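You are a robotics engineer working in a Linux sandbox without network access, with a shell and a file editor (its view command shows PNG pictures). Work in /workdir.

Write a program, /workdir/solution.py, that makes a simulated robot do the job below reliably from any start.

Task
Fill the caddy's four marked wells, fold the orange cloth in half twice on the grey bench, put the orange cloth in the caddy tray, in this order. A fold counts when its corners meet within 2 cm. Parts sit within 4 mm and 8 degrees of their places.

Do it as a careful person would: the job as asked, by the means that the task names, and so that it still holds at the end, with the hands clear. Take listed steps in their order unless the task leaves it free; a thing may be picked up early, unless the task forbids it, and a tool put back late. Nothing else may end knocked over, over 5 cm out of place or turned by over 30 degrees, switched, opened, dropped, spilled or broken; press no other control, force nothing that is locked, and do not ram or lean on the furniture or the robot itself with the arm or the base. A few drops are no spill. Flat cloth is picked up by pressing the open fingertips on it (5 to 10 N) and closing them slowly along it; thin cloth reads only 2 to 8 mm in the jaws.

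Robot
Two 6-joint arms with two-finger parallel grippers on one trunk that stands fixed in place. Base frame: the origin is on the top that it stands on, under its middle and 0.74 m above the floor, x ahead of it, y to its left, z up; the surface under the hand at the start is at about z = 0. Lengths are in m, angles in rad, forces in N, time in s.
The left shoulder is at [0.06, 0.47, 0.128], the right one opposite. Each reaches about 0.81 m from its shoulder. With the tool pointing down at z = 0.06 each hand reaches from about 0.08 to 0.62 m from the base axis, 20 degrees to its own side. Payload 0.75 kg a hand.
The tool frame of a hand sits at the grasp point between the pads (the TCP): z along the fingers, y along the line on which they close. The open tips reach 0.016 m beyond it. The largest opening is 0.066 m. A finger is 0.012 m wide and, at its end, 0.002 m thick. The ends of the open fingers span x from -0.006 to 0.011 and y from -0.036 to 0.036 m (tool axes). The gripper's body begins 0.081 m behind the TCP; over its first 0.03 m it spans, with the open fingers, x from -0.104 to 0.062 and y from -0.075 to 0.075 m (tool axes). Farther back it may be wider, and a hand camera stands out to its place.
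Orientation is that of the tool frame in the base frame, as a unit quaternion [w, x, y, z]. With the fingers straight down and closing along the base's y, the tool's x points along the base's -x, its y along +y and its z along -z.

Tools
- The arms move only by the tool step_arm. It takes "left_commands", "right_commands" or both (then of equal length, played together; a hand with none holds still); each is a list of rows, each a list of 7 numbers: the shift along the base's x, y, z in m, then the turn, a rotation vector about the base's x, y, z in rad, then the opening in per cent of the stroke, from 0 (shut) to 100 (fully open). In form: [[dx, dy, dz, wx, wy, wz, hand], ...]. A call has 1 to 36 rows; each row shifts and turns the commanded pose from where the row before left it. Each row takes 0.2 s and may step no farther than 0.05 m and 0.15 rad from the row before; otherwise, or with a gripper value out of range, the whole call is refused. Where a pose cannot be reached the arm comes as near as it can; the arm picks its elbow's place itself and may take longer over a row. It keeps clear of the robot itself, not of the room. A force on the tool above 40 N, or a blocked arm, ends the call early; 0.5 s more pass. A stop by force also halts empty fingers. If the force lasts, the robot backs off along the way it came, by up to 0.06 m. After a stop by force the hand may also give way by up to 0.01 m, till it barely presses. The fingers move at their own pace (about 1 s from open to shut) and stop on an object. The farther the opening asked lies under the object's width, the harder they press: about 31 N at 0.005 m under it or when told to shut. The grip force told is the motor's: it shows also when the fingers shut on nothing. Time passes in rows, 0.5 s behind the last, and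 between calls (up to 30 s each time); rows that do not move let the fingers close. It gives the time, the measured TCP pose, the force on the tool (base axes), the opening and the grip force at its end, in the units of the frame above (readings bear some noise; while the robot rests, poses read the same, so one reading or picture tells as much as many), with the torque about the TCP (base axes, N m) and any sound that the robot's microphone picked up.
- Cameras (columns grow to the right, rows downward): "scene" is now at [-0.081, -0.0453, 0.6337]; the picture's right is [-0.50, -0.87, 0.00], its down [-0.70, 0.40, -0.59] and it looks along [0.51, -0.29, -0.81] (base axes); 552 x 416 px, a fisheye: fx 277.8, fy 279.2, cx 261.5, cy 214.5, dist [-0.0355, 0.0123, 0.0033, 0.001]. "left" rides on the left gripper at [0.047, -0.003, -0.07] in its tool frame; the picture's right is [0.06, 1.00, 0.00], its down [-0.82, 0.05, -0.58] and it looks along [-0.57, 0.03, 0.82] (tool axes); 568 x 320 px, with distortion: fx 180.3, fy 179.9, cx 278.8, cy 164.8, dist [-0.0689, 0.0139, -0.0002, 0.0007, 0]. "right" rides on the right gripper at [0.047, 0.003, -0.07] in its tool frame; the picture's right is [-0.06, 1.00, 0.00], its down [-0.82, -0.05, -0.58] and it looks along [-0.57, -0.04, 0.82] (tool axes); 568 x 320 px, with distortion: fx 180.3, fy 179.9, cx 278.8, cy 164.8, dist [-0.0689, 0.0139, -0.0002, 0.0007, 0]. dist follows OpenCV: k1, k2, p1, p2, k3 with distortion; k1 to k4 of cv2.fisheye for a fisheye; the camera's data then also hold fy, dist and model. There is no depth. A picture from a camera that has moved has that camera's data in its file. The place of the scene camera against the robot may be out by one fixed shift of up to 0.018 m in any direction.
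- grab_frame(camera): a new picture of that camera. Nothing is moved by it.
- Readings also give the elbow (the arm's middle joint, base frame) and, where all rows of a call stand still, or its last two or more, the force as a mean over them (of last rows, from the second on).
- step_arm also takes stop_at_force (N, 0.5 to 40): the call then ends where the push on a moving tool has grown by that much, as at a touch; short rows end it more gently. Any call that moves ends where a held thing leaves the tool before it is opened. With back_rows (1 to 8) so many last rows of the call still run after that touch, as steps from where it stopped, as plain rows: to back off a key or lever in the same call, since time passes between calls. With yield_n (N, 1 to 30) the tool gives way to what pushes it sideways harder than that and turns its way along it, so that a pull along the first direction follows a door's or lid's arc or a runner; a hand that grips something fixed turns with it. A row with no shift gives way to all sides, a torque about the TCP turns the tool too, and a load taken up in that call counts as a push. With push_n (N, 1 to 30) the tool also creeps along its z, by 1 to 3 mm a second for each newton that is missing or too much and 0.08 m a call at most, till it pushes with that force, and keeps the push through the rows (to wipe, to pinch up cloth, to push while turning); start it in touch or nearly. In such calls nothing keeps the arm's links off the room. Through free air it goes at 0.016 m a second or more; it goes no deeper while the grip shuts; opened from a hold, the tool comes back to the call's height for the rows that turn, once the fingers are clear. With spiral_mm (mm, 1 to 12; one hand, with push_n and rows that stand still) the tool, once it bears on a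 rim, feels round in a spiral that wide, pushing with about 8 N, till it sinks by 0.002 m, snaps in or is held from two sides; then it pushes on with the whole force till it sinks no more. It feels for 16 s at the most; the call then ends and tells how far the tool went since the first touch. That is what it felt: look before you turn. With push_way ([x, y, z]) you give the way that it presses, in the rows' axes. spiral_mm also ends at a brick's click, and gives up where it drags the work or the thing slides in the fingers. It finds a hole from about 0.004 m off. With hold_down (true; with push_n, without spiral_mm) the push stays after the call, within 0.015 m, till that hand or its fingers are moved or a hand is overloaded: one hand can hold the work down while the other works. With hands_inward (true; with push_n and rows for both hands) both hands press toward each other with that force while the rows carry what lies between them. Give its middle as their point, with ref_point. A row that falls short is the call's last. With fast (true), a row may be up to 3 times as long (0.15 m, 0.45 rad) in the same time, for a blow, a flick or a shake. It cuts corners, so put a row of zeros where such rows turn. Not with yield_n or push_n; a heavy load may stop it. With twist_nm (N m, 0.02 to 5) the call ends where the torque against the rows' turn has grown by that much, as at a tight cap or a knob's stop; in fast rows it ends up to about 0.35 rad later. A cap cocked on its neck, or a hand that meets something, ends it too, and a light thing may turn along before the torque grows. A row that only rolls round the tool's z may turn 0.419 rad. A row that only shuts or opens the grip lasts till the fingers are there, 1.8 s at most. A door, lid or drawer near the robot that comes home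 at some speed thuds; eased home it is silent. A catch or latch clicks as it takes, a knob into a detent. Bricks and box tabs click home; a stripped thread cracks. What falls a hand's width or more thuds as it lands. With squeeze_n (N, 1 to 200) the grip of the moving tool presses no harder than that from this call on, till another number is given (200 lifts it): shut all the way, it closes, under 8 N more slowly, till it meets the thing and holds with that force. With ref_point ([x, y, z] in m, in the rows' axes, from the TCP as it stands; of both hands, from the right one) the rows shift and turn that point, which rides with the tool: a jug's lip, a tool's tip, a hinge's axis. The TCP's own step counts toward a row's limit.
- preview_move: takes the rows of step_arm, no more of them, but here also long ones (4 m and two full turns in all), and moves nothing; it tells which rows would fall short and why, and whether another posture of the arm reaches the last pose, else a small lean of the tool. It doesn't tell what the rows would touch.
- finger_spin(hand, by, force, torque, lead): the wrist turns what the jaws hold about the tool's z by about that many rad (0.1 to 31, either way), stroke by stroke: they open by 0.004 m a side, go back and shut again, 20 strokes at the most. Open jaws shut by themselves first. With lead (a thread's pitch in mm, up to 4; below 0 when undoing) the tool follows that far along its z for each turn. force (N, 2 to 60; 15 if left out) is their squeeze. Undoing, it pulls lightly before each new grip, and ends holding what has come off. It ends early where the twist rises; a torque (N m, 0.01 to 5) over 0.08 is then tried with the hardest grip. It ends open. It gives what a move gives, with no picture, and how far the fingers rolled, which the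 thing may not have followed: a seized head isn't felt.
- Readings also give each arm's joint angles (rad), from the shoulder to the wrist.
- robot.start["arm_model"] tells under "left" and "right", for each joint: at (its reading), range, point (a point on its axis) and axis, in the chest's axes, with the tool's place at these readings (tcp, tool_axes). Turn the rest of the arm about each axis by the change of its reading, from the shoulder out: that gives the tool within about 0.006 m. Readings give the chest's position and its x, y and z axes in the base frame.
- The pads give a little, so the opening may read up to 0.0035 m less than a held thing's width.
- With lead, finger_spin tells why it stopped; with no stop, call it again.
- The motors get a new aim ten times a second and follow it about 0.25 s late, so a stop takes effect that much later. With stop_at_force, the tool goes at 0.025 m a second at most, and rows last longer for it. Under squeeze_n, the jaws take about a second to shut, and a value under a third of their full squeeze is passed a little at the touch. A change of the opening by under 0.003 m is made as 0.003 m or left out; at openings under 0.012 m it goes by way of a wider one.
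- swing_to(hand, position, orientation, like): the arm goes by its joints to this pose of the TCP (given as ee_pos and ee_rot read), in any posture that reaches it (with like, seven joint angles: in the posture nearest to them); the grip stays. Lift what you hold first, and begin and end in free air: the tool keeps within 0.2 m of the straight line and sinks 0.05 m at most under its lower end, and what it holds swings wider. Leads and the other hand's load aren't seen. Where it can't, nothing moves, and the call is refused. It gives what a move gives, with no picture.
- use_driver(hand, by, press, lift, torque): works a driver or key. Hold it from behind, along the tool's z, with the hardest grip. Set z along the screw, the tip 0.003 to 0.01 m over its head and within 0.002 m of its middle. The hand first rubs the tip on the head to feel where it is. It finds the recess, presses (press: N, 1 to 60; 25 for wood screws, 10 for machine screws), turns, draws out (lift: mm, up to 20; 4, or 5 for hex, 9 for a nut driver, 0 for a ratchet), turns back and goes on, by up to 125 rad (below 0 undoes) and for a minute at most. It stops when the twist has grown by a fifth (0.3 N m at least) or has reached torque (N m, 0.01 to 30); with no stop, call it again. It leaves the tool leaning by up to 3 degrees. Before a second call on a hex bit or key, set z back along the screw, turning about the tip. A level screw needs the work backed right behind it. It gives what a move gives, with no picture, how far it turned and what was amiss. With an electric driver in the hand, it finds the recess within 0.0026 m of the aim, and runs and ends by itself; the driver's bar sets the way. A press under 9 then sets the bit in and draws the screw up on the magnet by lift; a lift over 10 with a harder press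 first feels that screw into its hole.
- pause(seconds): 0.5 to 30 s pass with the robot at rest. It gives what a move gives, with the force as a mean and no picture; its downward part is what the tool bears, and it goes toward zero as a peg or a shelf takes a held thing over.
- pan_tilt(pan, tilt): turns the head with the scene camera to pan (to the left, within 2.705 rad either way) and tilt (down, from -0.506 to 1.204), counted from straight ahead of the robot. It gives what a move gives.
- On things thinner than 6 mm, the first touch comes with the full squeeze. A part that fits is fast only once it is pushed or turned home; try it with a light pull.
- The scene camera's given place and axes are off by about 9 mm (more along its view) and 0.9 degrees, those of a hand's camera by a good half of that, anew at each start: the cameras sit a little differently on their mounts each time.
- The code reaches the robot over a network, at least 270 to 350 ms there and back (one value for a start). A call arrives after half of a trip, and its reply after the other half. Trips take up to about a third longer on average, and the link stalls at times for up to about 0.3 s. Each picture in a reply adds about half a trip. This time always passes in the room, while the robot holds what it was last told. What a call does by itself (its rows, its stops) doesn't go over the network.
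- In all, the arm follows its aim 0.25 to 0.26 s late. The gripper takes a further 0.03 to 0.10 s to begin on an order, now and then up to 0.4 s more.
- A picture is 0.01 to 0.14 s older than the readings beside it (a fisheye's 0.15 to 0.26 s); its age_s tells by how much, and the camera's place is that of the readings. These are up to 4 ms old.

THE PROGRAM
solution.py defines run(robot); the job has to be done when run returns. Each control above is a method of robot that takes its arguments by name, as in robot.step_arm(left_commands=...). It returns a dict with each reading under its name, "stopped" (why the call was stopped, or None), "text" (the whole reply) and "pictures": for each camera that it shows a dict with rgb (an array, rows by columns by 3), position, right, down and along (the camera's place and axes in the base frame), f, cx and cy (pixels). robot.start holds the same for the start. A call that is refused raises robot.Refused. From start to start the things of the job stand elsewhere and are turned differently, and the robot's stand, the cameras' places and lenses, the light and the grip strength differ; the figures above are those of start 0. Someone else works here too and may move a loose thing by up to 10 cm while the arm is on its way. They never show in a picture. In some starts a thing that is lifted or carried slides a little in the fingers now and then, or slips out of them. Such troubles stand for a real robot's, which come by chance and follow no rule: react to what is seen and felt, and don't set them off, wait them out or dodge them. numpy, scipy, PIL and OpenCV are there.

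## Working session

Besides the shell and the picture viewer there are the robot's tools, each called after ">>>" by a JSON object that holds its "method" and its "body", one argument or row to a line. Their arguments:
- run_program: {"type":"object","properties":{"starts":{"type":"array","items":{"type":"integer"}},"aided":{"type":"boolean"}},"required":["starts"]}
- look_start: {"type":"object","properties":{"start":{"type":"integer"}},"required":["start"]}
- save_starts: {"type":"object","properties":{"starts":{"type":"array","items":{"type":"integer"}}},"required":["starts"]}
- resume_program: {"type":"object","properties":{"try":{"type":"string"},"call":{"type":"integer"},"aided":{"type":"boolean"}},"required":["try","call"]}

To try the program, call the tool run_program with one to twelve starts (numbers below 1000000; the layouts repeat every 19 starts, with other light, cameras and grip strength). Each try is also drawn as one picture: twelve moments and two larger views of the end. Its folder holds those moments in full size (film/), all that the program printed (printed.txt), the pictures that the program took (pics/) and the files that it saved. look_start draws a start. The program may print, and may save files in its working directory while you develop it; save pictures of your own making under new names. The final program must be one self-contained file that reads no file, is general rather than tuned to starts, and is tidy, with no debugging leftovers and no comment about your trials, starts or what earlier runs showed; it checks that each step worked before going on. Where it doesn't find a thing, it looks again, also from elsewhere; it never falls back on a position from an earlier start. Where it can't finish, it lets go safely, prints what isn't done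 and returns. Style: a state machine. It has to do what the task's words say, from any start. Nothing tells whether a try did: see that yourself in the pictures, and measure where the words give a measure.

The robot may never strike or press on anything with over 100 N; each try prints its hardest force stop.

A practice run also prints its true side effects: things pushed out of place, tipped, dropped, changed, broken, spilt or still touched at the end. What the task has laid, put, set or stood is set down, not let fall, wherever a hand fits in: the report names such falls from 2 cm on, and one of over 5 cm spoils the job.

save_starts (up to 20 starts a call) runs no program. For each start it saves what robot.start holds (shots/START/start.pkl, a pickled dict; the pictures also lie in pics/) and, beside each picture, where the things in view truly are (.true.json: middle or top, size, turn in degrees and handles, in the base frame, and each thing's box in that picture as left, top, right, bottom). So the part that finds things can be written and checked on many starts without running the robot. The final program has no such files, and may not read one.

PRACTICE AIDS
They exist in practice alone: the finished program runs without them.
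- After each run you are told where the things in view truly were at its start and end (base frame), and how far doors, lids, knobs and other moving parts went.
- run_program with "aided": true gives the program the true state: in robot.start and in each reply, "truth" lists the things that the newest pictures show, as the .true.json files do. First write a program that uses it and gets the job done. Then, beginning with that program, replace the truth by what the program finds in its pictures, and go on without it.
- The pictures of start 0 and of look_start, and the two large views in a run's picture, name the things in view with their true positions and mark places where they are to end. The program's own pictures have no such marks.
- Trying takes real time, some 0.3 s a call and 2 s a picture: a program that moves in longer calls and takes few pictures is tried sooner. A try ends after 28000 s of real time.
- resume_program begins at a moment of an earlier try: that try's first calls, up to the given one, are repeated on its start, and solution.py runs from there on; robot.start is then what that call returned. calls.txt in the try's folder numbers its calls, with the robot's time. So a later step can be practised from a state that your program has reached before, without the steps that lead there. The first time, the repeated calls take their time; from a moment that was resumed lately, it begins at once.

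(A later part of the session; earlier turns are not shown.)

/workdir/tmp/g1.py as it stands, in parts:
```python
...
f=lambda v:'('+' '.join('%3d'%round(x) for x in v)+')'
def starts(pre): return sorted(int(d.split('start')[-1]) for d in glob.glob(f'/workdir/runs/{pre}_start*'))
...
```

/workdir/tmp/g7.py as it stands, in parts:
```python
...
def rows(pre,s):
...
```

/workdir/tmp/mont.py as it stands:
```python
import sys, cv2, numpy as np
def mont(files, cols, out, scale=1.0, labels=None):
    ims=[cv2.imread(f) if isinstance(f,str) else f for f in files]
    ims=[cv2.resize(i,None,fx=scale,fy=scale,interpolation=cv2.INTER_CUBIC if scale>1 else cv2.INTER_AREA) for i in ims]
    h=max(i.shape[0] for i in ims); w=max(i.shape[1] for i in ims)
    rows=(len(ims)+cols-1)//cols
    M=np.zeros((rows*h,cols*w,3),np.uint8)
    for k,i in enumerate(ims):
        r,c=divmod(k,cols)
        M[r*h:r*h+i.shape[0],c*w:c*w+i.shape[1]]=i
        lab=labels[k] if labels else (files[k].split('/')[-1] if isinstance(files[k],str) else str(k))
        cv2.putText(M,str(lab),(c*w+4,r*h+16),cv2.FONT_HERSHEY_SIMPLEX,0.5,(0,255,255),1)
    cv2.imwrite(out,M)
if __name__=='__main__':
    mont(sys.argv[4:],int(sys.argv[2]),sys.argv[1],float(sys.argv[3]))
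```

```bash
cd /workdir/tmp; python g7.py 082 2>&1 | grep -v AIM | tail -n +95 | grep -v -E 'opened|ironed' | cut -c1-150
```

```text
  253 FOLD1  up-lo ( 21  -9  -3) ( -2 -14   5) lo moved (-13   4  -1) (  0  -2   0) 
-- 13 sense 1 PINCH 233 [10, 21] ['0.67', '0.89'] yaw 2
  223 short  up-lo (153 -19 109) (149 -14  79) lo moved (  0   0   0) (  0   0   0) tip-lo (154 -23  99)(148   3  86)
       LOWER 1 [] ['[0,-10,1]', '[13,2,3]']
  226 high   up-lo ( 81 -10  77) ( 74  -1  65) lo moved (  0   0   0) (  0   0   0) tip-lo ( 82 -15  67)( 73  16  65)
       LOWER 1 [] ['[-2,-7,1]', '[5,4,3]']
  229 high   up-lo ( 48 -10  44) ( 43  -1  37) lo moved (  0   0   0) (  0   0   0) tip-lo ( 51 -14  35)( 43  15  35)
       LOWER 1 [] ['[-2,-5,1]', '[0,6,3]']
  234 down   up-lo ( 25 -11  24) ( 22   4  20) lo moved ( -8  -1   0) (  0   0   0) tip-lo ( 33 -15  16)( 24  16  16)
  236 free   up-lo ( 10  -9   2) (  9   2  20) lo moved ( -8   0   0) (  0  -1  -1) 
  243 FOLD1  up-lo (  4  -8   2) ( -4   2  11) lo moved ( -8   0   0) ( -1  -5  -2) 
-- 14 sense 1 PINCH 230 [19, 19] ['0.9', '0.82'] yaw 0
  257 short  up-lo (152 -20  93) (165 -13 104) lo moved (  0   0   0) (  0   0   0) tip-lo (152 -29  94)(160   9 107)
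       LOWER 1 [] ['[5,6,4]', '[30,-23,1]']
  260 high   up-lo ( 78 -19  67) ( 50 -10  83) lo moved ( -2   0  -1) (  0   0   0) tip-lo ( 77 -27  67)( 51  11  71)
       LOWER 1 [] ['[-2,2,3]', '[8,-4,1]']
  263 high   up-lo ( 47 -17  32) ( 31  -8  31) lo moved ( -2   0   0) (  0  -1   0) tip-lo ( 46 -24  32)( 40  11  20)
       LOWER 1 [] ['[-1,0,4]', '[1,4,1]']
  267 down   up-lo ( 23 -22  12) ( 14  -3  30) lo moved ( -2   0   0) ( -1  -1   0) tip-lo ( 25 -25  12)( 25  12  15)
  269 free   up-lo ( 11 -19   0) (  3  -2   5) lo moved ( -2   1  -1) ( -1  -1   0) 
  276 FOLD1  up-lo ( 11 -19  -1) (  3  -1   2) lo moved ( -2   2   0) (  4  -1   0) 
-- 16 sense 1 PINCH 217 [17, 22] ['0.78', '0.85'] yaw 12
  266 short  up-lo (129 -67  94) (160 -74  79) lo moved (  0   0   0) (  0   0   0) tip-lo (132 -90  92)(162 -55  90)
       LOWER 1 [] ['[2,9,6]', '[-22,-14,1]']
  269 high   up-lo (100 -21  62) ( 87 -19  77) lo moved (-30   9   0) ( 17  -1   0) tip-lo (104 -43  64)( 88  -1  77)
       LOWER 1 [] ['[0,5,6]', '[14,-6,1]']
  272 high   up-lo ( 55 -11  29) ( 29  -9  26) lo moved (-44  16   0) ( 21   5   0) tip-lo ( 57 -33  32)( 31   5  23)
       LOWER 1 [] ['[3,5,6]', '[3,5,1]']
  277 down   up-lo ( 35 -13   7) ( 20   5  37) lo moved (-58  20   0) ( 23   7   0) tip-lo ( 32 -30   9)( 20  12  23)
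  279 free   up-lo ( 20  -5  -3) (  4   3   9) lo moved (-57  20   0) ( 23   6   0) 
  286 FOLD1  up-lo ( 11  -6  -2) (  4   2   4) lo moved (-56  20  -1) ( 25   8   0) 
-- 17 sense 1 PINCH 223 [18, 22] ['0.86', '0.66'] yaw 5
  262 short  up-lo (150  -6  90) (119  -5 107) lo moved (  0   0   0) (  0   0   0) tip-lo (148 -19  90)(123  13 103)
       LOWER 1 [] ['[8,8,6]', '[3,21,1]']
  265 high   up-lo ( 78 -14  65) ( 77 -16  73) lo moved ( -1   0   1) ( -1   0   0) tip-lo ( 78 -25  63)( 81   2  66)
       LOWER 1 [] ['[5,3,7]', '[-5,14,1]']
  268 high   up-lo ( 42 -13  31) ( 43 -13  35) lo moved ( -1   1   1) ( -1   0   0) tip-lo ( 43 -22  29)( 48   5  28)
       LOWER 1 [] ['[3,-1,7]', '[-8,12,1]']
  272 down   up-lo ( 19 -19  11) ( 23 -13  20) lo moved ( -2   0   1) ( -1   0   0) tip-lo ( 24 -21  10)( 29   8  17)
  274 free   up-lo (  9 -15  -3) ( 15 -13   6) lo moved ( -2   0   1) ( -1   0   0) 
  281 FOLD1  up-lo (  4 -12  -2) ( 12  -8   5) lo moved (  0   0   0) ( -6  -4   0) 
```

```bash
cd /workdir/tmp; cat g8.py; python g8.py 082 2>&1 | cut -c1-170
```

```text
# fold-2 story: corners relative to a0 (lower, near end), x along the strip, y left
import sys,re,numpy as np
from g1 import starts,f
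from g7 import rows
pre=sys.argv[1]
for s in sys.argv[2:] or starts(pre):
    L=rows(pre,s); I=[i for i,x in enumerate(L) if x['tag']=='FOLD2']; 
    for i in I:
        j=max(k for k in range(i) if L[k]['tag']=='hang'); c=L[j]['c']; o=np.argsort(-c[:,2]); b,a=o[:2],o[2:]
        k=max(k for k in range(i) if L[k]['tag']=='before'); c=L[k]['c']; a0,a1=sorted(a,key=lambda n:c[n,0]); b0,b1=sorted(b,key=lambda n:c[n,0])
        al=(c[a1]-c[a0])*[1,1,0]; al/=np.linalg.norm(al); R=np.array([al,np.cross([0,0,1],al),[0,0,1]])
        v=[x['l'].split()[-1] for x in L[k:i] if x['tag']=='VARIANT']; p=[x['l'] for x in L[k:i] if x['tag']=='PINCH'][0]
        print('--',s,'variant',v,'PINCH',p.split()[2],[round(1000*float(x)) for x in re.findall(r'float64\((.*?)\)',p)[:2]],'before b0-a0',f(R@(c[b0]-c[a0])),'b1-a1',f(R@(c[b1]-c[a1])))
        c0=None
        for x in L[k:i+1]:
            if x['c'] is not None and x['tag'] in('over','high','down','free','ironed'):
                c=x['c']; t=x.get('tips'); c0=c if c0 is None else c0; R=np.diag([-1,1,1.]) if 0 else np.eye(3)
                print('  %3d %-6s'%(x['n'],x['tag']),'b0',f(c[b0]-c[a0]),'a1',f(c[a1]-c[a0]),'b1',f(c[b1]-c[a0]),'a0 moved',f(c[a0]-c0[a0]),('tip '+f(t[0]-c[a0])) if t is not None else '')
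-- 1 variant [] PINCH 88 [23, 20] before b0-a0 ( 12  -4  14) b1-a1 (  5 -11  10)
  247 over   b0 (  6  -7  26) a1 (141  17 -106) b1 (147   8 -97) a0 moved (  0   0   0) tip (  2 -20  -2)
  250 high   b0 ( 10  -6  26) a1 ( 64  15 -67) b1 ( 70   6 -58) a0 moved ( 77   2 -39) tip (  0 -17  -5)
  253 high   b0 ( 13  -6  23) a1 ( 40   7 -40) b1 ( 45  -3 -31) a0 moved (102  11 -66) tip (  0 -17  -7)
  256 down   b0 ( 20  -3  17) a1 ( 31   2 -25) b1 ( 36  -7 -18) a0 moved (122  18 -81) tip ( -2 -16 -11)
  258 free   b0 ( 26   0 -22) a1 ( 23   1 -23) b1 ( 30  -6 -22) a0 moved (130  23 -84) 
  265 ironed b0 (  6  -6 -14) a1 (  5  -5 -15) b1 ( 13 -13 -14) a0 moved (147  28 -92) 
-- 2 variant [] PINCH 82 [22, 22] before b0-a0 (  3 -57  -2) b1-a1 (-21   3   0)
  242 over   b0 (-15 -36  21) a1 (151  -1 -99) b1 (130   1 -98) a0 moved (  0   0   0) tip ( -3  -7   1)
  245 high   b0 (-14 -33  19) a1 ( 91  -3 -64) b1 ( 70   0 -63) a0 moved ( 60   1 -35) tip ( -5  -4  -2)
  248 high   b0 (  4 -38  15) a1 ( 51   3 -32) b1 ( 30   6 -32) a0 moved (100  -5 -66) tip ( -5  -4  -3)
  251 down   b0 (  6 -22  -2) a1 ( 32   8 -15) b1 ( 12  10 -15) a0 moved (125 -10 -83) tip ( -5  -4  -5)
  253 free   b0 (  9 -21 -13) a1 ( 33   9 -23) b1 ( 13  10 -23) a0 moved (123  -5 -75) 
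  260 ironed b0 (  5 -28  -8) a1 ( 29   2 -25) b1 ( 13   1 -21) a0 moved (130  -3 -77) 
-- 3 variant [] PINCH 78 [25, 17] before b0-a0 (  7   3   1) b1-a1 ( -6  -1   3)
  273 over   b0 ( -1   5   8) a1 (152  23 -99) b1 (147  22 -96) a0 moved (  0   0   0) tip (  6 -19   4)
  276 high   b0 (  1   6   9) a1 (104  12 -60) b1 ( 99  11 -57) a0 moved ( 48  11 -39) tip ( 10 -19   5)
  279 high   b0 (  1   6   8) a1 ( 72   5 -31) b1 ( 67   4 -28) a0 moved ( 86  17 -68) tip ( 10 -20   4)
  284 down   b0 (  4   5   6) a1 ( 59   3 -13) b1 ( 55   3 -10) a0 moved (121  18 -86) tip ( 10 -20   2)
  286 free   b0 ( 11  10  -3) a1 ( 46  11 -19) b1 ( 43  10 -16) a0 moved (157  11 -80) 
  293 ironed b0 ( 61   3   3) a1 ( 94   5  -8) b1 ( 91   3  -5) a0 moved (109   6 -91) 
-- 4 variant [] PINCH 61 [23, 25] before b0-a0 (-33  18   2) b1-a1 (  3 -11  -3)
  304 over   b0 ( 14  43  42) a1 (154  86 -49) b1 (156  75 -52) a0 moved (  0   0   0) tip ( 15  30  51)
  307 high   b0 ( 39  45  28) a1 (109  49 -30) b1 (112  38 -32) a0 moved ( 46  37 -20) tip ( 42  37  33)
  310 high   b0 ( 46  40   7) a1 ( 90  53 -20) b1 ( 92  42 -22) a0 moved ( 66  33 -30) tip ( 49  31   9)
  314 down   b0 ( 46  34   6) a1 ( 67  52  -7) b1 ( 71  41 -10) a0 moved ( 94  34 -42) tip ( 49  27   4)
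  316 free   b0 ( 48  33  10) a1 ( 60  49  -8) b1 ( 64  36  -6) a0 moved (105  40 -45) 
  324 ironed b0 ( 60  32  11) a1 ( 53  45  -9) b1 ( 57  31  -8) a0 moved (112  44 -44) 
-- 6 variant [] PINCH 86 [21, 23] before b0-a0 ( -6 -21   3) b1-a1 (-10   2   4)
  266 over   b0 (  3 -29   3) a1 (133  27 -106) b1 (123  28 -101) a0 moved (  0   0   0) tip (  2 -17  -7)
  269 high   b0 (  9 -27   2) a1 ( 76  11 -62) b1 ( 67  11 -56) a0 moved ( 57  16 -44) tip (  3 -16  -7)
  272 high   b0 (  8 -28   2) a1 ( 46  11 -34) b1 ( 37  11 -28) a0 moved ( 87  16 -72) tip (  0 -17  -8)
  275 down   b0 (  9 -28   0) a1 ( 20   5 -15) b1 ( 12   5 -11) a0 moved (114  23 -91) tip ( -2 -16 -10)
  277 free   b0 ( 13 -22 -17) a1 (-11   1 -10) b1 (-18   1  -7) a0 moved (145  28 -97) 
  284 ironed b0 (  1 -19 -10) a1 (-23   5  -3) b1 (-29   5   0) a0 moved (154  24 -104) 
-- 7 variant [] PINCH 79 [22, 24] before b0-a0 (  4 -10   6) b1-a1 ( -4 -11   2)
  278 over   b0 (  2   1  23) a1 (142  27 -98) b1 (138  16 -93) a0 moved (  0   0   0) tip (  1  -6   5)
  281 high   b0 (  4   2  22) a1 ( 78  10 -59) b1 ( 74  -1 -56) a0 moved ( 64  17 -38) tip (  1  -4   2)
  284 high   b0 (  8   2  21) a1 ( 49  15 -32) b1 ( 45   3 -27) a0 moved ( 93  12 -65) tip (  0  -4   1)
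  288 down   b0 ( 15   2  16) a1 ( 33  10 -16) b1 ( 28  -3 -12) a0 moved (119  14 -81) tip (  0  -4  -2)
  290 free   b0 ( 25   3 -27) a1 ( 27   1 -29) b1 ( 23  -9 -27) a0 moved (125  22 -69) 
  298 ironed b0 ( 18  -4 -19) a1 ( 14  -3 -20) b1 ( 12 -14 -18) a0 moved (137  25 -79) 
-- 9 variant [] PINCH 57 [28, 25] before b0-a0 ( 14  -4  -2) b1-a1 (  7 -46   1)
  295 over   b0 (  0  -2  -2) a1 (133  61 -120) b1 (149  17 -119) a0 moved (  0   0   0) tip (  0  -6 -15)
  298 high   b0 (  0  -2  -1) a1 ( 65  13 -83) b1 ( 79 -31 -82) a0 moved ( 73  48 -37) tip ( -2  -7 -14)
  301 high   b0 (  0  -3  -1) a1 ( 36  19 -44) b1 ( 51 -25 -43) a0 moved (104  41 -76) tip ( -5  -8 -13)
  306 down   b0 (  0  -3   0) a1 ( 24  16 -26) b1 ( 37 -28 -24) a0 moved (128  42 -94) tip ( -9  -8 -11)
  308 free   b0 (  3   5  -6) a1 ( 16   4 -16) b1 ( 31 -38 -15) a0 moved (140  56 -104) 
  316 ironed b0 ( -8   3   2) a1 (  7  -1  -7) b1 ( 21 -43  -6) a0 moved (150  60 -113) 
-- 10 variant [] PINCH 75 [26, 21] before b0-a0 (-12   2   5) b1-a1 (-10 -20  -3)
  286 over   b0 (-12 -28   4) a1 (114  70 -101) b1 (111  48 -104) a0 moved (  0   0   0) tip (  1   0   2)
  289 high   b0 ( -4 -28   3) a1 ( 83  25 -61) b1 ( 78   4 -64) a0 moved ( 37  45 -40) tip (  3  -4   3)
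  292 high   b0 ( 11 -39  13) a1 ( 50  30 -20) b1 ( 45   9 -23) a0 moved ( 70  40 -81) tip (  3  -5   5)
  295 down   b0 ( 20 -35  14) a1 ( 26  33  -3) b1 ( 23   7  -6) a0 moved (102  41 -98) tip (  6  -4   7)
  297 free   b0 ( 45 -14   0) a1 ( 32  34 -20) b1 ( 29   6 -23) a0 moved (111  48 -81) 
  305 ironed b0 ( 35  -1 -14) a1 ( 13  21 -20) b1 ( 11  -7 -24) a0 moved (127  62 -81) 
-- 13 variant [] PINCH 68 [27, 26] before b0-a0 (  1   4  12) b1-a1 ( -8  -4   2)
  275 over   b0 ( -6   5  13) a1 (141  14 -98) b1 (133   9 -96) a0 moved (  0   0   0) tip (  9 -18   7)
  278 high   b0 ( -4   5  15) a1 ( 88   0 -58) b1 ( 81  -5 -56) a0 moved ( 53  14 -40) tip (  7 -20   6)
  281 high   b0 ( -1   5  15) a1 ( 48   9 -29) b1 ( 41   4 -27) a0 moved ( 93   5 -69) tip (  7 -20   5)
  284 down   b0 (  4   4  17) a1 ( 41   2 -11) b1 ( 38  -6  -7) a0 moved (112   5 -87) tip (  9 -20   3)
  286 free   b0 ( 26   1  -7) a1 ( 29   7 -32) b1 ( 27   2 -30) a0 moved (131   4 -66) 
  293 ironed b0 (  2   7 -10) a1 (  6   2 -18) b1 (  5  -1 -16) a0 moved (152   7 -80) 
-- 14 variant [] PINCH 76 [25, 23] before b0-a0 ( -2  -4   2) b1-a1 (-19 -12  -1)
  308 over   b0 (  1  -4   5) a1 (145  26 -97) b1 (128  13 -98) a0 moved (  0   0   0) tip (  6 -24   6)
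  311 high   b0 (  2  -3   5) a1 ( 95  12 -54) b1 ( 78  -1 -55) a0 moved ( 50  14 -43) tip ( 11 -23   6)
  314 high   b0 (  3  -4   4) a1 ( 54   6 -27) b1 ( 37  -7 -28) a0 moved ( 91  20 -70) tip ( 12 -24   5)
  319 down   b0 (  5  -3   3) a1 ( 36  10  -9) b1 ( 21  -3 -11) a0 moved (116  21 -88) tip ( 15 -23   3)
  321 free   b0 ( 25   9  -4) a1 ( 26  17 -21) b1 ( 12   3 -23) a0 moved (136  19 -76) 
  328 ironed b0 ( 15   5  -4) a1 ( 12  12 -14) b1 ( -3  -2 -16) a0 moved (149  20 -83) 
-- 16 variant [] PINCH 85 [22, 20] before b0-a0 (  2  -3   4) b1-a1 ( -5 -12  -3)
  319 over   b0 (  3  -3  13) a1 (151  32 -93) b1 (148  20 -96) a0 moved (  0   0   0) tip (  9 -26   8)
  322 high   b0 (  6  -1  12) a1 ( 86  15 -53) b1 ( 83   3 -56) a0 moved ( 65  17 -40) tip ( 15 -22   5)
  325 high   b0 (  8  -1  11) a1 ( 53  13 -26) b1 ( 50   1 -29) a0 moved ( 98  19 -67) tip ( 17 -21   3)
  330 down   b0 ( 11  -1   9) a1 ( 40  12 -11) b1 ( 38  -1 -14) a0 moved (121  27 -82) tip ( 18 -21  -1)
  332 free   b0 ( 21   6 -11) a1 ( 28  13 -20) b1 ( 27   3 -21) a0 moved (139  32 -74) 
  339 ironed b0 ( 10  -1 -11) a1 ( 11  16 -15) b1 ( 11   7 -16) a0 moved (152  29 -79) 
-- 17 variant [] PINCH 88 [24, 27] before b0-a0 ( -9 -12   6) b1-a1 (-13  -3  -2)
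  315 over   b0 ( -1  -4  42) a1 (125  49 -95) b1 (113  43 -97) a0 moved (  0   0   0) tip (  5 -18   5)
  318 high   b0 (  7  -3  42) a1 ( 91  34 -56) b1 ( 79  28 -58) a0 moved ( 34  15 -39) tip ( 11 -18   7)
  321 high   b0 ( 13  -2  40) a1 ( 61   8 -18) b1 ( 51   3 -20) a0 moved ( 66  42 -77) tip ( 13 -20   7)
  324 down   b0 ( 24   2  33) a1 ( 32   8  -4) b1 ( 25   2  -4) a0 moved (101  42 -93) tip ( 16 -19   7)
  326 free   b0 ( 15  -2   7) a1 ( 19  12 -24) b1 ( 12   6 -23) a0 moved (128  38 -76) 
  335 ironed b0 ( 17  12 -14) a1 (  4   2 -19) b1 ( -2  -3 -18) a0 moved (140  52 -82) 
```

```bash
cd /workdir/tmp; cat > m.py <<'EOF'
# corner measures: fold 1, fold 2 and end; 3D / level
import sys,numpy as np
from g1 import starts
from g7 import rows
def pw(c,k): d=np.linalg.norm(c[:,None,:k]-c[:,:k],axis=2); return d
for pre in sys.argv[1:]:
  A=[]
  for s in starts(pre):
    L=rows(pre,s); g=lambda t:[x['c'] for x in L if x['tag']==t and x['c'] is not None]
    o='%3d '%s; r=[]
    if g('FOLD1'):
        c=g('FOLD1')[-1]; v=[np.sort(pw(c,k)[np.triu_indices(4,1)])[1] for k in (3,2)]; o+='F1 %3d/%3d '%tuple(v); r+=v
    for t in ('FOLD2','LAST'):
        if g(t):
            c=g(t)[-1]; v=[pw(c,3).max(),pw(c,2).max(),np.linalg.norm(c-c.mean(0),axis=1).max()]; o+='| %s %3d/%3d mean%3d z %-14s'%(t,*v,np.sort(c[:,2]).astype(int)); r+=v
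    print(o); A+=[r]*(len(r)==8)
  A=np.array(A); print(pre,'median',np.median(A,0).round(),'<=20',(A<=20).sum(0),'of',len(A))
EOF
python m.py 082 076; python after.py 082 'T FOLD2' 2 w 6 0.55 1 7 13 14 16 17 2>&1 | tail -3; cat after.py
```

```text
  1 F1  18/ 13 | FOLD2  23/ 18 mean 13 z [ 1  2  2 16] | LAST  25/ 20 mean 14 z [ 5  6  7 22] 
  2 F1  57/ 57 | FOLD2  42/ 38 mean 23 z [ 1  5 18 26] | LAST  46/ 44 mean 29 z [ 5  7 18 25] 
  3 F1  11/ 11 | FOLD2  94/ 94 mean 61 z [ 1  4  9 12] | LAST  93/ 92 mean 61 z [ 5  8 14 15] 
  4 F1  39/ 39 | FOLD2  70/ 69 mean 50 z [ 1  2 10 21] | LAST  66/ 66 mean 46 z [ 6  7 12 25] 
  6 F1  21/ 21 | FOLD2  39/ 38 mean 22 z [ 1  8 11 11] | LAST  50/ 50 mean 28 z [ 5 12 15 15] 
  7 F1  12/ 11 | FOLD2  26/ 18 mean 18 z [ 1  2  3 21] | LAST  23/ 19 mean 13 z [ 6  6  7 20] 
  9 F1  45/ 45 | FOLD2  54/ 54 mean 36 z [ 1  2  8 10] | LAST  60/ 59 mean 40 z [ 5  5 15 16] 
 10 F1  23/ 22 | FOLD2  37/ 35 mean 20 z [ 2  6 12 26] | LAST  65/ 62 mean 35 z [ 9 13 23 30] 
 13 F1  11/  8 | FOLD2  19/  8 mean 11 z [ 1  3  9 19] | LAST  26/ 17 mean 13 z [ 5  7 14 25] 
 14 F1  21/ 21 | FOLD2  22/ 20 mean 13 z [ 2  4 14 18] | LAST  31/ 24 mean 16 z [ 6  8 24 28] 
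 16 F1  12/ 12 | FOLD2  24/ 19 mean 14 z [ 4  5  9 20] | LAST  31/ 25 mean 19 z [ 7  9 12 28] 
 17 F1  15/ 14 | FOLD2  25/ 24 mean 15 z [ 1  2  6 20] | LAST  26/ 26 mean 16 z [ 6  8  9 25] 
082 median [20. 18. 32. 30. 20. 39. 35. 24.] <=20 [6 6 1 4 6 0 3 6] of 12
  1 F1  27/ 27 | FOLD2  34/ 34 mean 17 z [1 1 5 6]     | LAST  33/ 33 mean 19 z [ 5  6 10 13] 
  2 F1  21/ 21 | FOLD2  17/ 13 mean  9 z [ 1  2 13 13] | LAST  18/ 13 mean  9 z [ 7  8 18 19] 
  5 F1  36/ 33 | FOLD2  31/ 30 mean 17 z [ 1  7  9 20] | LAST  31/ 30 mean 16 z [ 5 11 14 19] 
  7 F1  15/ 15 | FOLD2  22/ 13 mean 13 z [ 3  5  8 21] | LAST  23/ 18 mean 12 z [ 5 10 12 24] 
  9 F1  12/ 11 | FOLD2  41/ 40 mean 22 z [ 1  4  6 14] | LAST  44/ 44 mean 23 z [ 5  8 11 19] 
 11 F1  17/ 17 | FOLD2  17/ 16 mean 10 z [ 4  5 10 10] | LAST  24/ 24 mean 16 z [ 6 12 12 13] 
 12 F1  22/ 20 | LAST  63/ 61 mean 32 z [ 5 10 16 24] 
 14 | LAST 177/176 mean102 z [ 1  3 15 19] 
 15 | LAST 169/168 mean113 z [ 1  1 17 17] 
 16 F1  45/ 45 | FOLD2  34/ 34 mean 19 z [ 6 15 17 19] | LAST 147/147 mean 76 z [ 8 16 16 19] 
 17 F1  17/ 17 | FOLD2  35/ 34 mean 21 z [ 1  4  5 12] | LAST  41/ 41 mean 21 z [ 5  9 12 12] 
 18 F1  23/ 22 | FOLD2  30/ 27 mean 19 z [ 1  1  4 18] | LAST  32/ 27 mean 22 z [ 5  5 10 22] 
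076 median [21. 21. 31. 30. 18. 33. 30. 20.] <=20 [4 4 2 3 7 1 2 5] of 9
# after.py PREFIX regex offsets letters cols scale starts...: debug pictures near the first log line matching
import sys,re,glob,os
sys.path.insert(0,'/workdir/tmp')
from mont import mont
pre,rx,count,letters,cols,scale=sys.argv[1:7]; fs=[];lb=[]
for s in sys.argv[7:]:
    r=f'/workdir/runs/{pre}_start{s}'; m=re.search(rf'^#(\d+) .*{rx}',open(r+'/log.txt').read(),re.M)
    if not m: continue
    f=sorted((x for x in glob.glob(f'{r}/[{letters}]0*.jpg') if int(x[-8:-4])>=int(m[1])),key=lambda x:x[-8:-4])[:int(count)]
    fs+=f; lb+=[f'{s}:{x[-9:-4]}' for x in f]
mont(fs,int(cols),'/workdir/tmp/a.png',float(scale),lb)
```

```bash
cd /workdir/tmp; python after.py 082 'T FOLD2' 2 w 4 0.8 1 7 13 14 16 17
```

```text
(no output)
```

View /workdir/tmp/a.png

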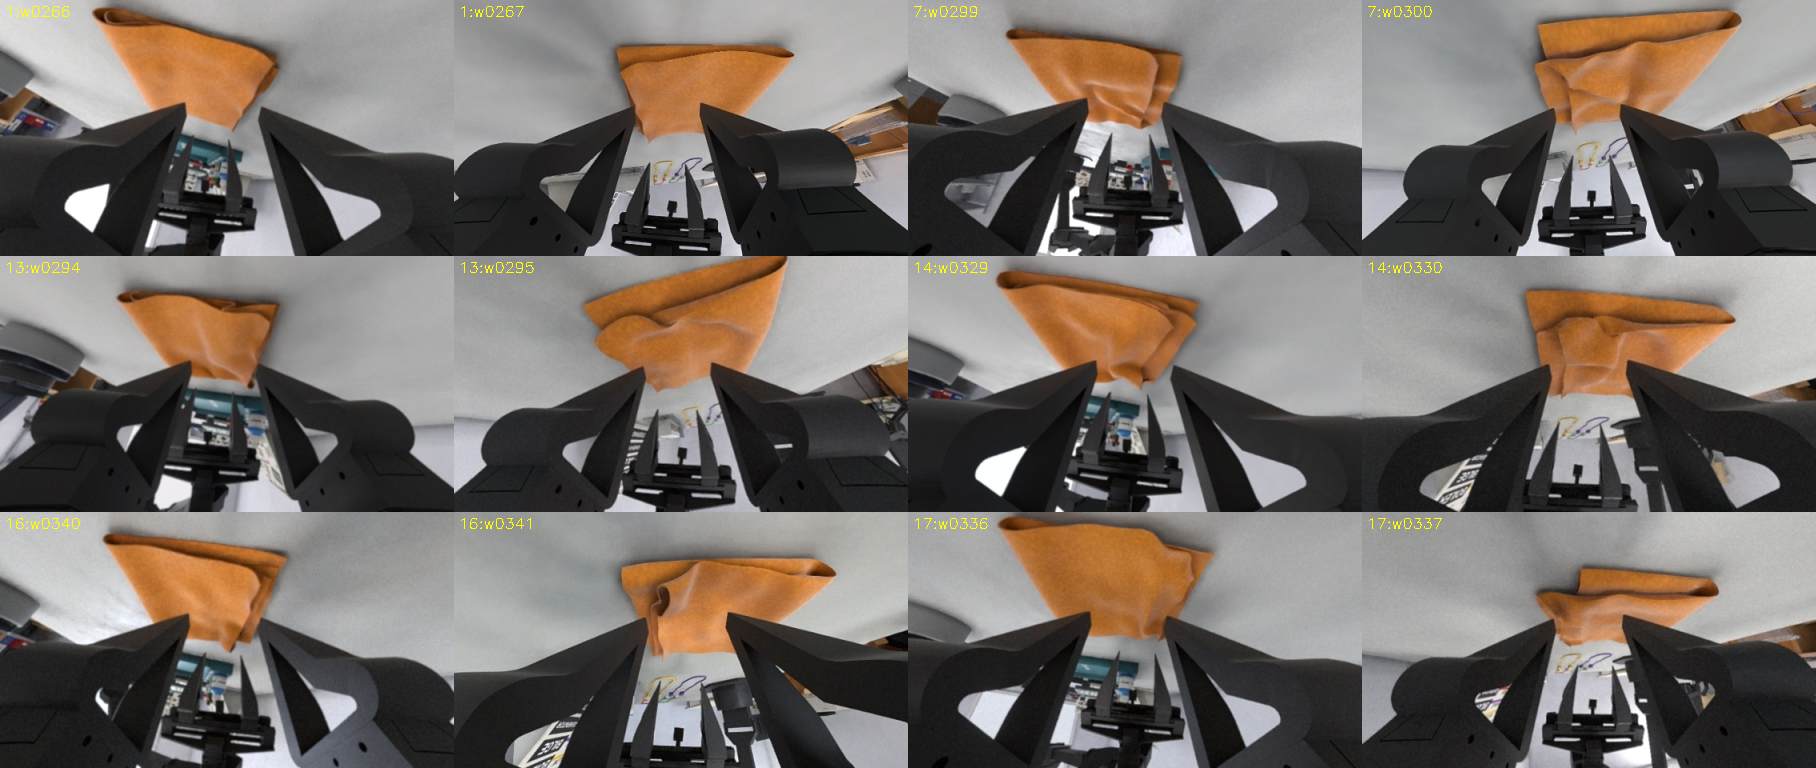

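```bash
cd /workdir/tmp; cat g7.py | head -30; cat > g14.py <<'EOF'
import sys,re,numpy as np
from g1 import starts,f
from g7 import rows
pre=sys.argv[1]
for s in sys.argv[2:] or starts(pre):
    L=rows(pre,s); I=[i for i,x in enumerate(L) if x['tag']=='FOLD2']
    for i in I:
        j=max(k for k in range(i) if L[k]['tag']=='hang'); c=L[j]['c']; o=np.argsort(-c[:,2]); b,a=o[:2],o[2:]
        k=max(k for k in range(i) if L[k]['tag']=='before'); c=L[k]['c']; a0,a1=sorted(a,key=lambda n:c[n,0]); b0,b1=sorted(b,key=lambda n:c[n,0])
        print('--',s)
        for x in L[k:i+1]:
            if x['c'] is not None and x['tag'] in('down','parted','free','pressed','opened','tamped','ironed'):
                c=x['c']; t=x.get('tips'); o=c[a1]*[1,1,0]
                print('  %3d %-7s'%(x['n'],x['tag']),'a0',f(c[a0]-o),'b0',f(c[b0]-o),'b1',f(c[b1]-o),'a1',f(c[a1]-o),('tip '+f(t[0]-o)) if t is not None else '')
EOF
python g14.py 082 1 7 13 14 16 17 3 6
```

```text
# fold-1 story with fingertips
import sys,re,numpy as np
from g1 import starts,f
def rows(pre,s):
    out=[]
    for l in open(f'/workdir/runs/{pre}_start{s}/log.txt'):
        n=int(l.split()[0][1:]) if re.match(r'#\d+ ',l) else None
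        if n is None: continue
        if re.match(r'#\d+ T ',l):
            c=np.array([[int(v) for v in g.split()] for g in re.findall(r'\[([-\d ]+)\]',l.split('meet')[0])],float); out.append(dict(tag=l.split()[2],c=c,n=n,l=l))
        elif re.match(r'#\d+   tips',l):
            t=np.array([[float(v) for v in g.split(',')] for g in re.findall(r'array\(\[(.*?)\]\)',l)[:2]])*1000
            out[-1]['tips']=t; out[-1]['extra']=l.split(')] ')[-1].strip() if ')] ' in l else ''
        elif re.match(r'#\d+ (PINCH|LOWER|AIM|MISS|SETBACK|VARIANT|== STATE|HOLD)',l): out.append(dict(tag=l.split()[1] if '==' not in l else 'S:'+l.split()[3],c=None,n=n,l=l))
    return out
if __name__=='__main__':
  pre=sys.argv[1]
  for s in sys.argv[2:] or starts(pre):
    L=rows(pre,s)
    for i in [i for i,x in enumerate(L) if x['tag']=='FOLD1']:
        j=max(k for k in range(i) if L[k]['tag']=='hang'); c=L[j]['c']; o=np.argsort(-c[:,2]); up=sorted(o[:2],key=lambda k:-c[k,1]); c=L[i]['c']; lo=sorted(o[2:],key=lambda k:-c[k,1])
        left=(c[lo[0]]-c[lo[1]])*[1,1,0]; left/=np.linalg.norm(left); sg=-np.sign(c[lo,0].mean()-365); along=np.cross(left,[0,0,1])*sg; R=np.array([along,left,[0,0,1]])
        p=max(k for k in range(j) if L[k]['tag']=='PINCH'); ins=re.findall(r'float64\((.*?)\)',L[p]['l'])
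        print('--',s,'sense',int(sg),'PINCH',L[p]['l'].split()[2],[round(1000*float(x)) for x in ins[:2]],ins[2:],'yaw',round(np.degrees(np.arctan2(-left[0],left[1]))))
        k=max(k for k in range(i) if L[k]['tag']=='short'); c0=L[k]['c']
        for x in L[k:i+2]:
            if x['c'] is not None and x['tag'] in('short','high','down','opened','free','ironed','low','FOLD1','FOLD1p'):
                c=x['c']; t=x.get('tips')
                print('  %3d %-6s'%(x['n'],x['tag']),'up-lo',f(R@(c[up[0]]-c[lo[0]])),f(R@(c[up[1]]-c[lo[1]])),'lo moved',f(R@(c[lo[0]]-c0[lo[0]])),f(R@(c[lo[1]]-c0[lo[1]])), ('tip-lo '+f(R@(t[0]-c[lo[0]]))+f(R@(t[1]-c[lo[1]]))) if t is not None and x['tag']!='opened' else '')
            elif x['tag'] in('AIM','MISS'): print('      ',re.sub(r'array|\s+',' ',x['l'].split(' ',1)[1]))
-- 1
  256 down    a0 (-31  -2  27) b0 (-11  -5  44) b1 (  5  -9   9) a1 (  0   0   2) tip (-33 -18  16)
  257 parted  a0 (-33  -3  27) b0 ( -4  -3  29) b1 (  6  -7   5) a1 (  0   0   2) 
  258 free    a0 (-23  -1  24) b0 (  3  -1   2) b1 (  7  -7   2) a1 (  0   0   1) 
  262 pressed a0 (-23  -2  24) b0 (  3  -1   2) b1 (  8  -7   3) a1 (  0   0   1) tip (-49 -21   4)
  263 opened  a0 ( -1   3   2) b0 (  2  -1   2) b1 (  8  -8   2) a1 (  0   0   1) tip (-28 -17   5)
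  264 tamped  a0 (  0   3   1) b0 (  3  -2   1) b1 (  9  -9   0) a1 (  0   0   0) 
  265 ironed  a0 ( -5   5  16) b0 (  1  -1   2) b1 (  8  -8   2) a1 (  0   0   1) 
-- 7
  288 down    a0 (-33 -10  19) b0 (-18  -8  35) b1 ( -5 -13   7) a1 (  0   0   3) tip (-33 -14  16)
  289 parted  a0 (-29  -2  29) b0 ( -7  -3  31) b1 ( -4 -11   5) a1 (  0   0   2) 
  290 free    a0 (-27  -1  31) b0 ( -2   2   4) b1 ( -4 -10   4) a1 (  0   0   2) 
  295 pressed a0 (-34   0  23) b0 (  2  -2   3) b1 ( -4 -11   4) a1 (  0   0   2) tip (-52  -8   5)
  296 opened  a0 (-16   3  21) b0 (  3  -1   2) b1 ( -2 -11   3) a1 (  0   0   2) tip (-29  -8   7)
  297 tamped  a0 (-14   4  18) b0 (  3  -1   1) b1 ( -3 -11   1) a1 (  0   0   0) 
  298 ironed  a0 (-14   3  21) b0 (  4  -1   2) b1 ( -2 -11   3) a1 (  0   0   1) 
-- 13
  284 down    a0 (-41  -2  12) b0 (-37   2  29) b1 ( -3  -8   5) a1 (  0   0   1) tip (-32 -22  15)
  285 parted  a0 (-40  -7  31) b0 (-23  -6  38) b1 ( -1  -4   3) a1 (  0   0   1) 
  286 free    a0 (-29  -7  33) b0 ( -3  -6  26) b1 ( -2  -5   3) a1 (  0   0   1) 
  290 pressed a0 (-39  -9  32) b0 ( -9  -8  32) b1 ( -2  -4   3) a1 (  0   0   1) tip (-52 -19   8)
  291 opened  a0 (-15  -1  23) b0 ( -4   4   8) b1 ( -1  -3   3) a1 (  0   0   1) tip (-30 -22  10)
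  292 tamped  a0 (-11   1  22) b0 ( -4   4   3) b1 (  0  -3   1) a1 (  0   0   1) 
  293 ironed  a0 ( -6  -2  19) b0 ( -4   5   9) b1 ( -1  -3   3) a1 (  0   0   1) 
-- 14
  319 down    a0 (-36 -10  13) b0 (-31 -13  16) b1 (-15 -13   2) a1 (  0   0   4) tip (-21 -33  16)
  320 parted  a0 (-31  -8  22) b0 (-28  -8  25) b1 (-16 -13   2) a1 (  0   0   5) 
  321 free    a0 (-26 -17  25) b0 ( -1  -8  21) b1 (-14 -14   2) a1 (  0   0   4) 
  325 pressed a0 (-26 -18  25) b0 (  0  -9  20) b1 (-14 -14   2) a1 (  0   0   4) tip (-50 -33  10)
  326 opened  a0 ( -8 -15  10) b0 (  3  -7  13) b1 (-15 -14   2) a1 (  0   0   4) tip (-29 -30  13)
  327 tamped  a0 ( -8 -14   3) b0 (  4  -6   3) b1 (-15 -15   1) a1 (  0   0   1) 
  328 ironed  a0 (-12 -12  18) b0 (  3  -7  14) b1 (-15 -14   2) a1 (  0   0   4) 
-- 16
  330 down    a0 (-40 -12  17) b0 (-29 -13  26) b1 ( -2 -13   3) a1 (  0   0   6) tip (-22 -33  16)
  331 parted  a0 (-36  -6  24) b0 (-21  -7  25) b1 (  0 -10   7) a1 (  0   0   8) 
  332 free    a0 (-28 -13  25) b0 ( -7  -7  14) b1 ( -1 -10   4) a1 (  0   0   5) 
  336 pressed a0 (-33 -19  19) b0 (-16 -17  22) b1 (  0 -10   4) a1 (  0   0   5) tip (-47 -38  10)
  337 opened  a0 ( -2 -18   6) b0 ( -1 -18   5) b1 (  0  -9   4) a1 (  0   0   5) tip (-23 -36  12)
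  338 tamped  a0 ( -2 -18   3) b0 ( -1 -18   2) b1 (  0  -9   2) a1 (  0   0   1) 
  339 ironed  a0 (-11 -16  20) b0 ( -1 -17   9) b1 (  0  -9   4) a1 (  0   0   5) 
-- 17
  324 down    a0 (-32  -8   9) b0 ( -8  -6  42) b1 ( -7  -6   5) a1 (  0   0   5) tip (-16 -27  16)
  325 parted  a0 (-37 -17  24) b0 (-14  -6  44) b1 ( -7  -6   4) a1 (  0   0   3) 
  326 free    a0 (-19 -12  26) b0 ( -4 -14  33) b1 ( -7  -6   3) a1 (  0   0   2) 
  332 pressed a0 (-15  -7  24) b0 ( 13   9   7) b1 ( -7  -5   2) a1 (  0   0   1) tip (-52 -27   9)
  333 opened  a0 ( -6  -5  23) b0 ( 13  10   7) b1 ( -6  -5   2) a1 (  0   0   1) tip (-30 -23  12)
  334 tamped  a0 ( -3  -5  15) b0 ( 12  10   8) b1 ( -6  -5   1) a1 (  0   0   0) 
  335 ironed  a0 ( -4  -2  20) b0 ( 13  10   6) b1 ( -6  -5   2) a1 (  0   0   1) 
-- 3
  284 down    a0 (-59  -3  14) b0 (-55   2  20) b1 ( -4   0   4) a1 (  0   0   1) tip (-49 -23  16)
  285 parted  a0 (-53  -2  25) b0 (-44   3  27) b1 ( -4  -1   4) a1 (  0   0   1) 
  286 free    a0 (-46 -11  20) b0 (-35  -1  17) b1 ( -3  -1   4) a1 (  0   0   1) 
  290 pressed a0 (-99 -10   4) b0 (-70   5  24) b1 ( -3  -1   4) a1 (  0   0   1) tip (-90 -16   9)
  291 opened  a0 (-99 -11   4) b0 (-36  -3  24) b1 ( -3  -2   4) a1 (  0   0   1) tip (-68 -14  12)
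  292 tamped  a0 (-99  -9   5) b0 (-31  -6   5) b1 ( -3  -1   3) a1 (  0   0   1) 
  293 ironed  a0 (-94  -5   9) b0 (-33  -2  12) b1 ( -3  -2   4) a1 (  0   0   1) 
-- 6
  275 down    a0 (-20  -5  24) b0 (-11 -33  24) b1 ( -8   0  13) a1 (  0   0   9) tip (-22 -20  14)
  276 parted  a0 ( -4  -3  31) b0 ( 21 -27  16) b1 ( -7   1   6) a1 (  0   0   6) 
  277 free    a0 ( 11  -1  18) b0 ( 24 -23   1) b1 ( -7   0  11) a1 (  0   0   8) 
  281 pressed a0 (  9   0  22) b0 ( 24 -22   1) b1 ( -7   0  13) a1 (  0   0   8) tip (-41 -21   7)
  282 opened  a0 ( 26  -9   6) b0 ( 24 -25   1) b1 ( -6   0  10) a1 (  0   0   7) tip (-19 -17   8)
  283 tamped  a0 ( 25 -12   3) b0 ( 22 -29   1) b1 ( -6   0   6) a1 (  0   0   2) 
  284 ironed  a0 ( 23  -5  11) b0 ( 24 -24   1) b1 ( -6   0  11) a1 (  0   0   8) 
```

```bash
cd /workdir/tmp; python g7.py 082 9 10 | grep -v AIM | cut -c1-150; for s in 2 4 9; do ls ../runs/082_start$s/*.jpg | sed 's/.*\///' | tr '\n' ' ' | sed 's/d0[0-9]*.jpg //g'; echo; done
```

```text
-- 9 sense 1 PINCH 206 [20, 20] ['0.56', '0.96'] yaw 9
  233 short  up-lo (113 -36 100) (138 -35  92) lo moved (  0   0   0) (  0   0   0) tip-lo (116 -62  97)(142 -17  90)
       LOWER 1 [] ['[-2,-9,1]', '[-3,-1,4]']
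  236 high   up-lo ( 77 -16  69) ( 78 -11  77) lo moved ( -3   1   0) (  2  -1   0) tip-lo ( 79 -43  68)( 84   5  73)
       LOWER 1 [] ['[-4,-7,1]', '[0,-5,4]']
  239 high   up-lo ( 54  -7  40) ( 35  -2  30) lo moved (-14   5   0) (  7   0   0) tip-lo ( 54 -36  38)( 42  16  27)
       LOWER 1 [] ['[-4,-5,1]', '[1,-9,4]']
  244 down   up-lo ( 31   1  11) ( 10   1  11) lo moved (-28   9   0) ( 10   2   0) tip-lo ( 34 -30  15)( 17  23  13)
  246 free   up-lo ( 44   7   1) (  2  15   0) lo moved (-37  -6   0) ( 22 -15   1) 
  251 opened up-lo ( 44   6   1) (  4  15  -1) lo moved (-34  -6   0) ( 26 -15   0) 
  253 ironed up-lo ( 45   6   1) (  4  15  -1) lo moved (-38  -5   0) ( 24 -15   0) 
  253 FOLD1  up-lo ( 45   6   1) (  4  15  -1) lo moved (-38  -5   0) ( 24 -15   0) 
-- 10 sense 1 PINCH 218 [22, 22] ['0.95', '0.76'] yaw 9
  234 short  up-lo (150 -15  87) (115 -23  83) lo moved (  0   0   0) (  0   0   0) tip-lo (155 -31  90)(130  -3  94)
       LOWER 1 [] ['[12,-8,7]', '[20,13,1]']
  237 high   up-lo ( 66 -11  59) ( 54 -22  69) lo moved (  0   0   0) (  0   0   0) tip-lo ( 69 -24  62)( 64   4  72)
       LOWER 0 [] ['[5,-8,7]', '[20,8,1]']
  240 high   up-lo ( 34 -10  28) ( 20 -21  26) lo moved (  0   0   0) (  0   0   0) tip-lo ( 40 -22  30)( 27   4  30)
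       LOWER 1 [] ['[0,-12,7]', '[14,8,1]']
  244 down   up-lo ( 17  -7   2) (  8 -15  10) lo moved (-10   1   0) (  0   0   0) tip-lo ( 33 -17  10)( 11  10  14)
  246 free   up-lo ( 11  -6  -3) (  1 -16   1) lo moved (-10   4  -1) ( -1   0   0) 
  251 opened up-lo ( 21  -9  -2) ( -3 -15   6) lo moved ( -6   3  -2) (  3   0   0) 
  253 ironed up-lo ( 21  -9  -3) ( -2 -14   5) lo moved (-13   4  -1) (  0  -2   0) 
  253 FOLD1  up-lo ( 21  -9  -3) ( -2 -14   5) lo moved (-13   4  -1) (  0  -2   0) 
h0113.jpg h0115.jpg h0127.jpg h0129.jpg h0141.jpg h0142.jpg h0144.jpg h0145.jpg h0173.jpg h0174.jpg h0176.jpg h0177.jpg h0190.jpg h0191.jpg h0193.jpg h0194.jpg h0196.jpg h0197.jpg h0225.jpg h0226.jpg h0228.jpg h0229.jpg h0243.jpg h0244.jpg h0246.jpg h0247.jpg h0249.jpg h0250.jpg h0267.jpg s0111.jpg s0125.jpg s0139.jpg s0171.jpg s0214.jpg s0223.jpg s0265.jpg w0210.jpg w0211.jpg w0241.jpg w0261.jpg w0262.jpg w0277.jpg w0285.jpg w0293.jpg 
h0125.jpg h0127.jpg h0139.jpg h0141.jpg h0153.jpg h0155.jpg h0178.jpg h0180.jpg h0192.jpg h0193.jpg h0195.jpg h0196.jpg h0226.jpg h0227.jpg h0229.jpg h0230.jpg h0243.jpg h0244.jpg h0246.jpg h0247.jpg h0249.jpg h0250.jpg h0287.jpg h0288.jpg h0290.jpg h0291.jpg h0305.jpg h0306.jpg h0308.jpg h0309.jpg h0311.jpg h0312.jpg h0340.jpg s0123.jpg s0137.jpg s0151.jpg s0165.jpg s0176.jpg s0190.jpg s0224.jpg s0267.jpg s0276.jpg s0285.jpg s0329.jpg s0338.jpg w0263.jpg w0264.jpg w0303.jpg w0325.jpg w0326.jpg w0350.jpg w0358.jpg 
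h0141.jpg h0153.jpg h0155.jpg h0167.jpg h0169.jpg h0181.jpg h0182.jpg h0184.jpg h0185.jpg h0217.jpg h0218.jpg h0220.jpg h0221.jpg h0234.jpg h0235.jpg h0237.jpg h0238.jpg h0240.jpg h0241.jpg h0278.jpg h0279.jpg h0281.jpg h0282.jpg h0296.jpg h0297.jpg h0299.jpg h0300.jpg h0302.jpg h0303.jpg h0332.jpg s0139.jpg s0151.jpg s0165.jpg s0179.jpg s0215.jpg s0258.jpg s0267.jpg s0276.jpg s0321.jpg s0330.jpg w0254.jpg w0255.jpg w0294.jpg w0317.jpg w0318.jpg w0342.jpg w0350.jpg 
```

```bash
cd /workdir/tmp; cat mont.py; cat > pk.py <<'EOF'
# pk.py PREFIX cols scale start:name,name ...
import sys
from mont import mont
pre,cols,scale=sys.argv[1:4]; fs=[];lb=[]
for a in sys.argv[4:]:
    s,ns=a.split(':')
    for n in ns.split(','):
        fs.append(f'/workdir/runs/{pre}_start{s}/{n[0]}{int(n[1:]):04d}.jpg'); lb.append(f'{s}:{n}')
mont(fs,int(cols),'/workdir/tmp/a.png',float(scale),lb)
EOF
python pk.py 082 7 0.65 2:s171,h176,h177,h190,h191,w210,s214 4:s224,h229,h230,h243,h244,w264,s267 9:s215,h220,h221,h234,h235,w254,s258
```

```text
import sys, cv2, numpy as np
def mont(files, cols, out, scale=1.0, labels=None):
    ims=[cv2.imread(f) if isinstance(f,str) else f for f in files]
    ims=[cv2.resize(i,None,fx=scale,fy=scale,interpolation=cv2.INTER_CUBIC if scale>1 else cv2.INTER_AREA) for i in ims]
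    h=max(i.shape[0] for i in ims); w=max(i.shape[1] for i in ims)
    rows=(len(ims)+cols-1)//cols
    M=np.zeros((rows*h,cols*w,3),np.uint8)
    for k,i in enumerate(ims):
        r,c=divmod(k,cols)
        M[r*h:r*h+i.shape[0],c*w:c*w+i.shape[1]]=i
        lab=labels[k] if labels else (files[k].split('/')[-1] if isinstance(files[k],str) else str(k))
        cv2.putText(M,str(lab),(c*w+4,r*h+16),cv2.FONT_HERSHEY_SIMPLEX,0.5,(0,255,255),1)
    cv2.imwrite(out,M)
if __name__=='__main__':
    mont(sys.argv[4:],int(sys.argv[2]),sys.argv[1],float(sys.argv[3]))
```

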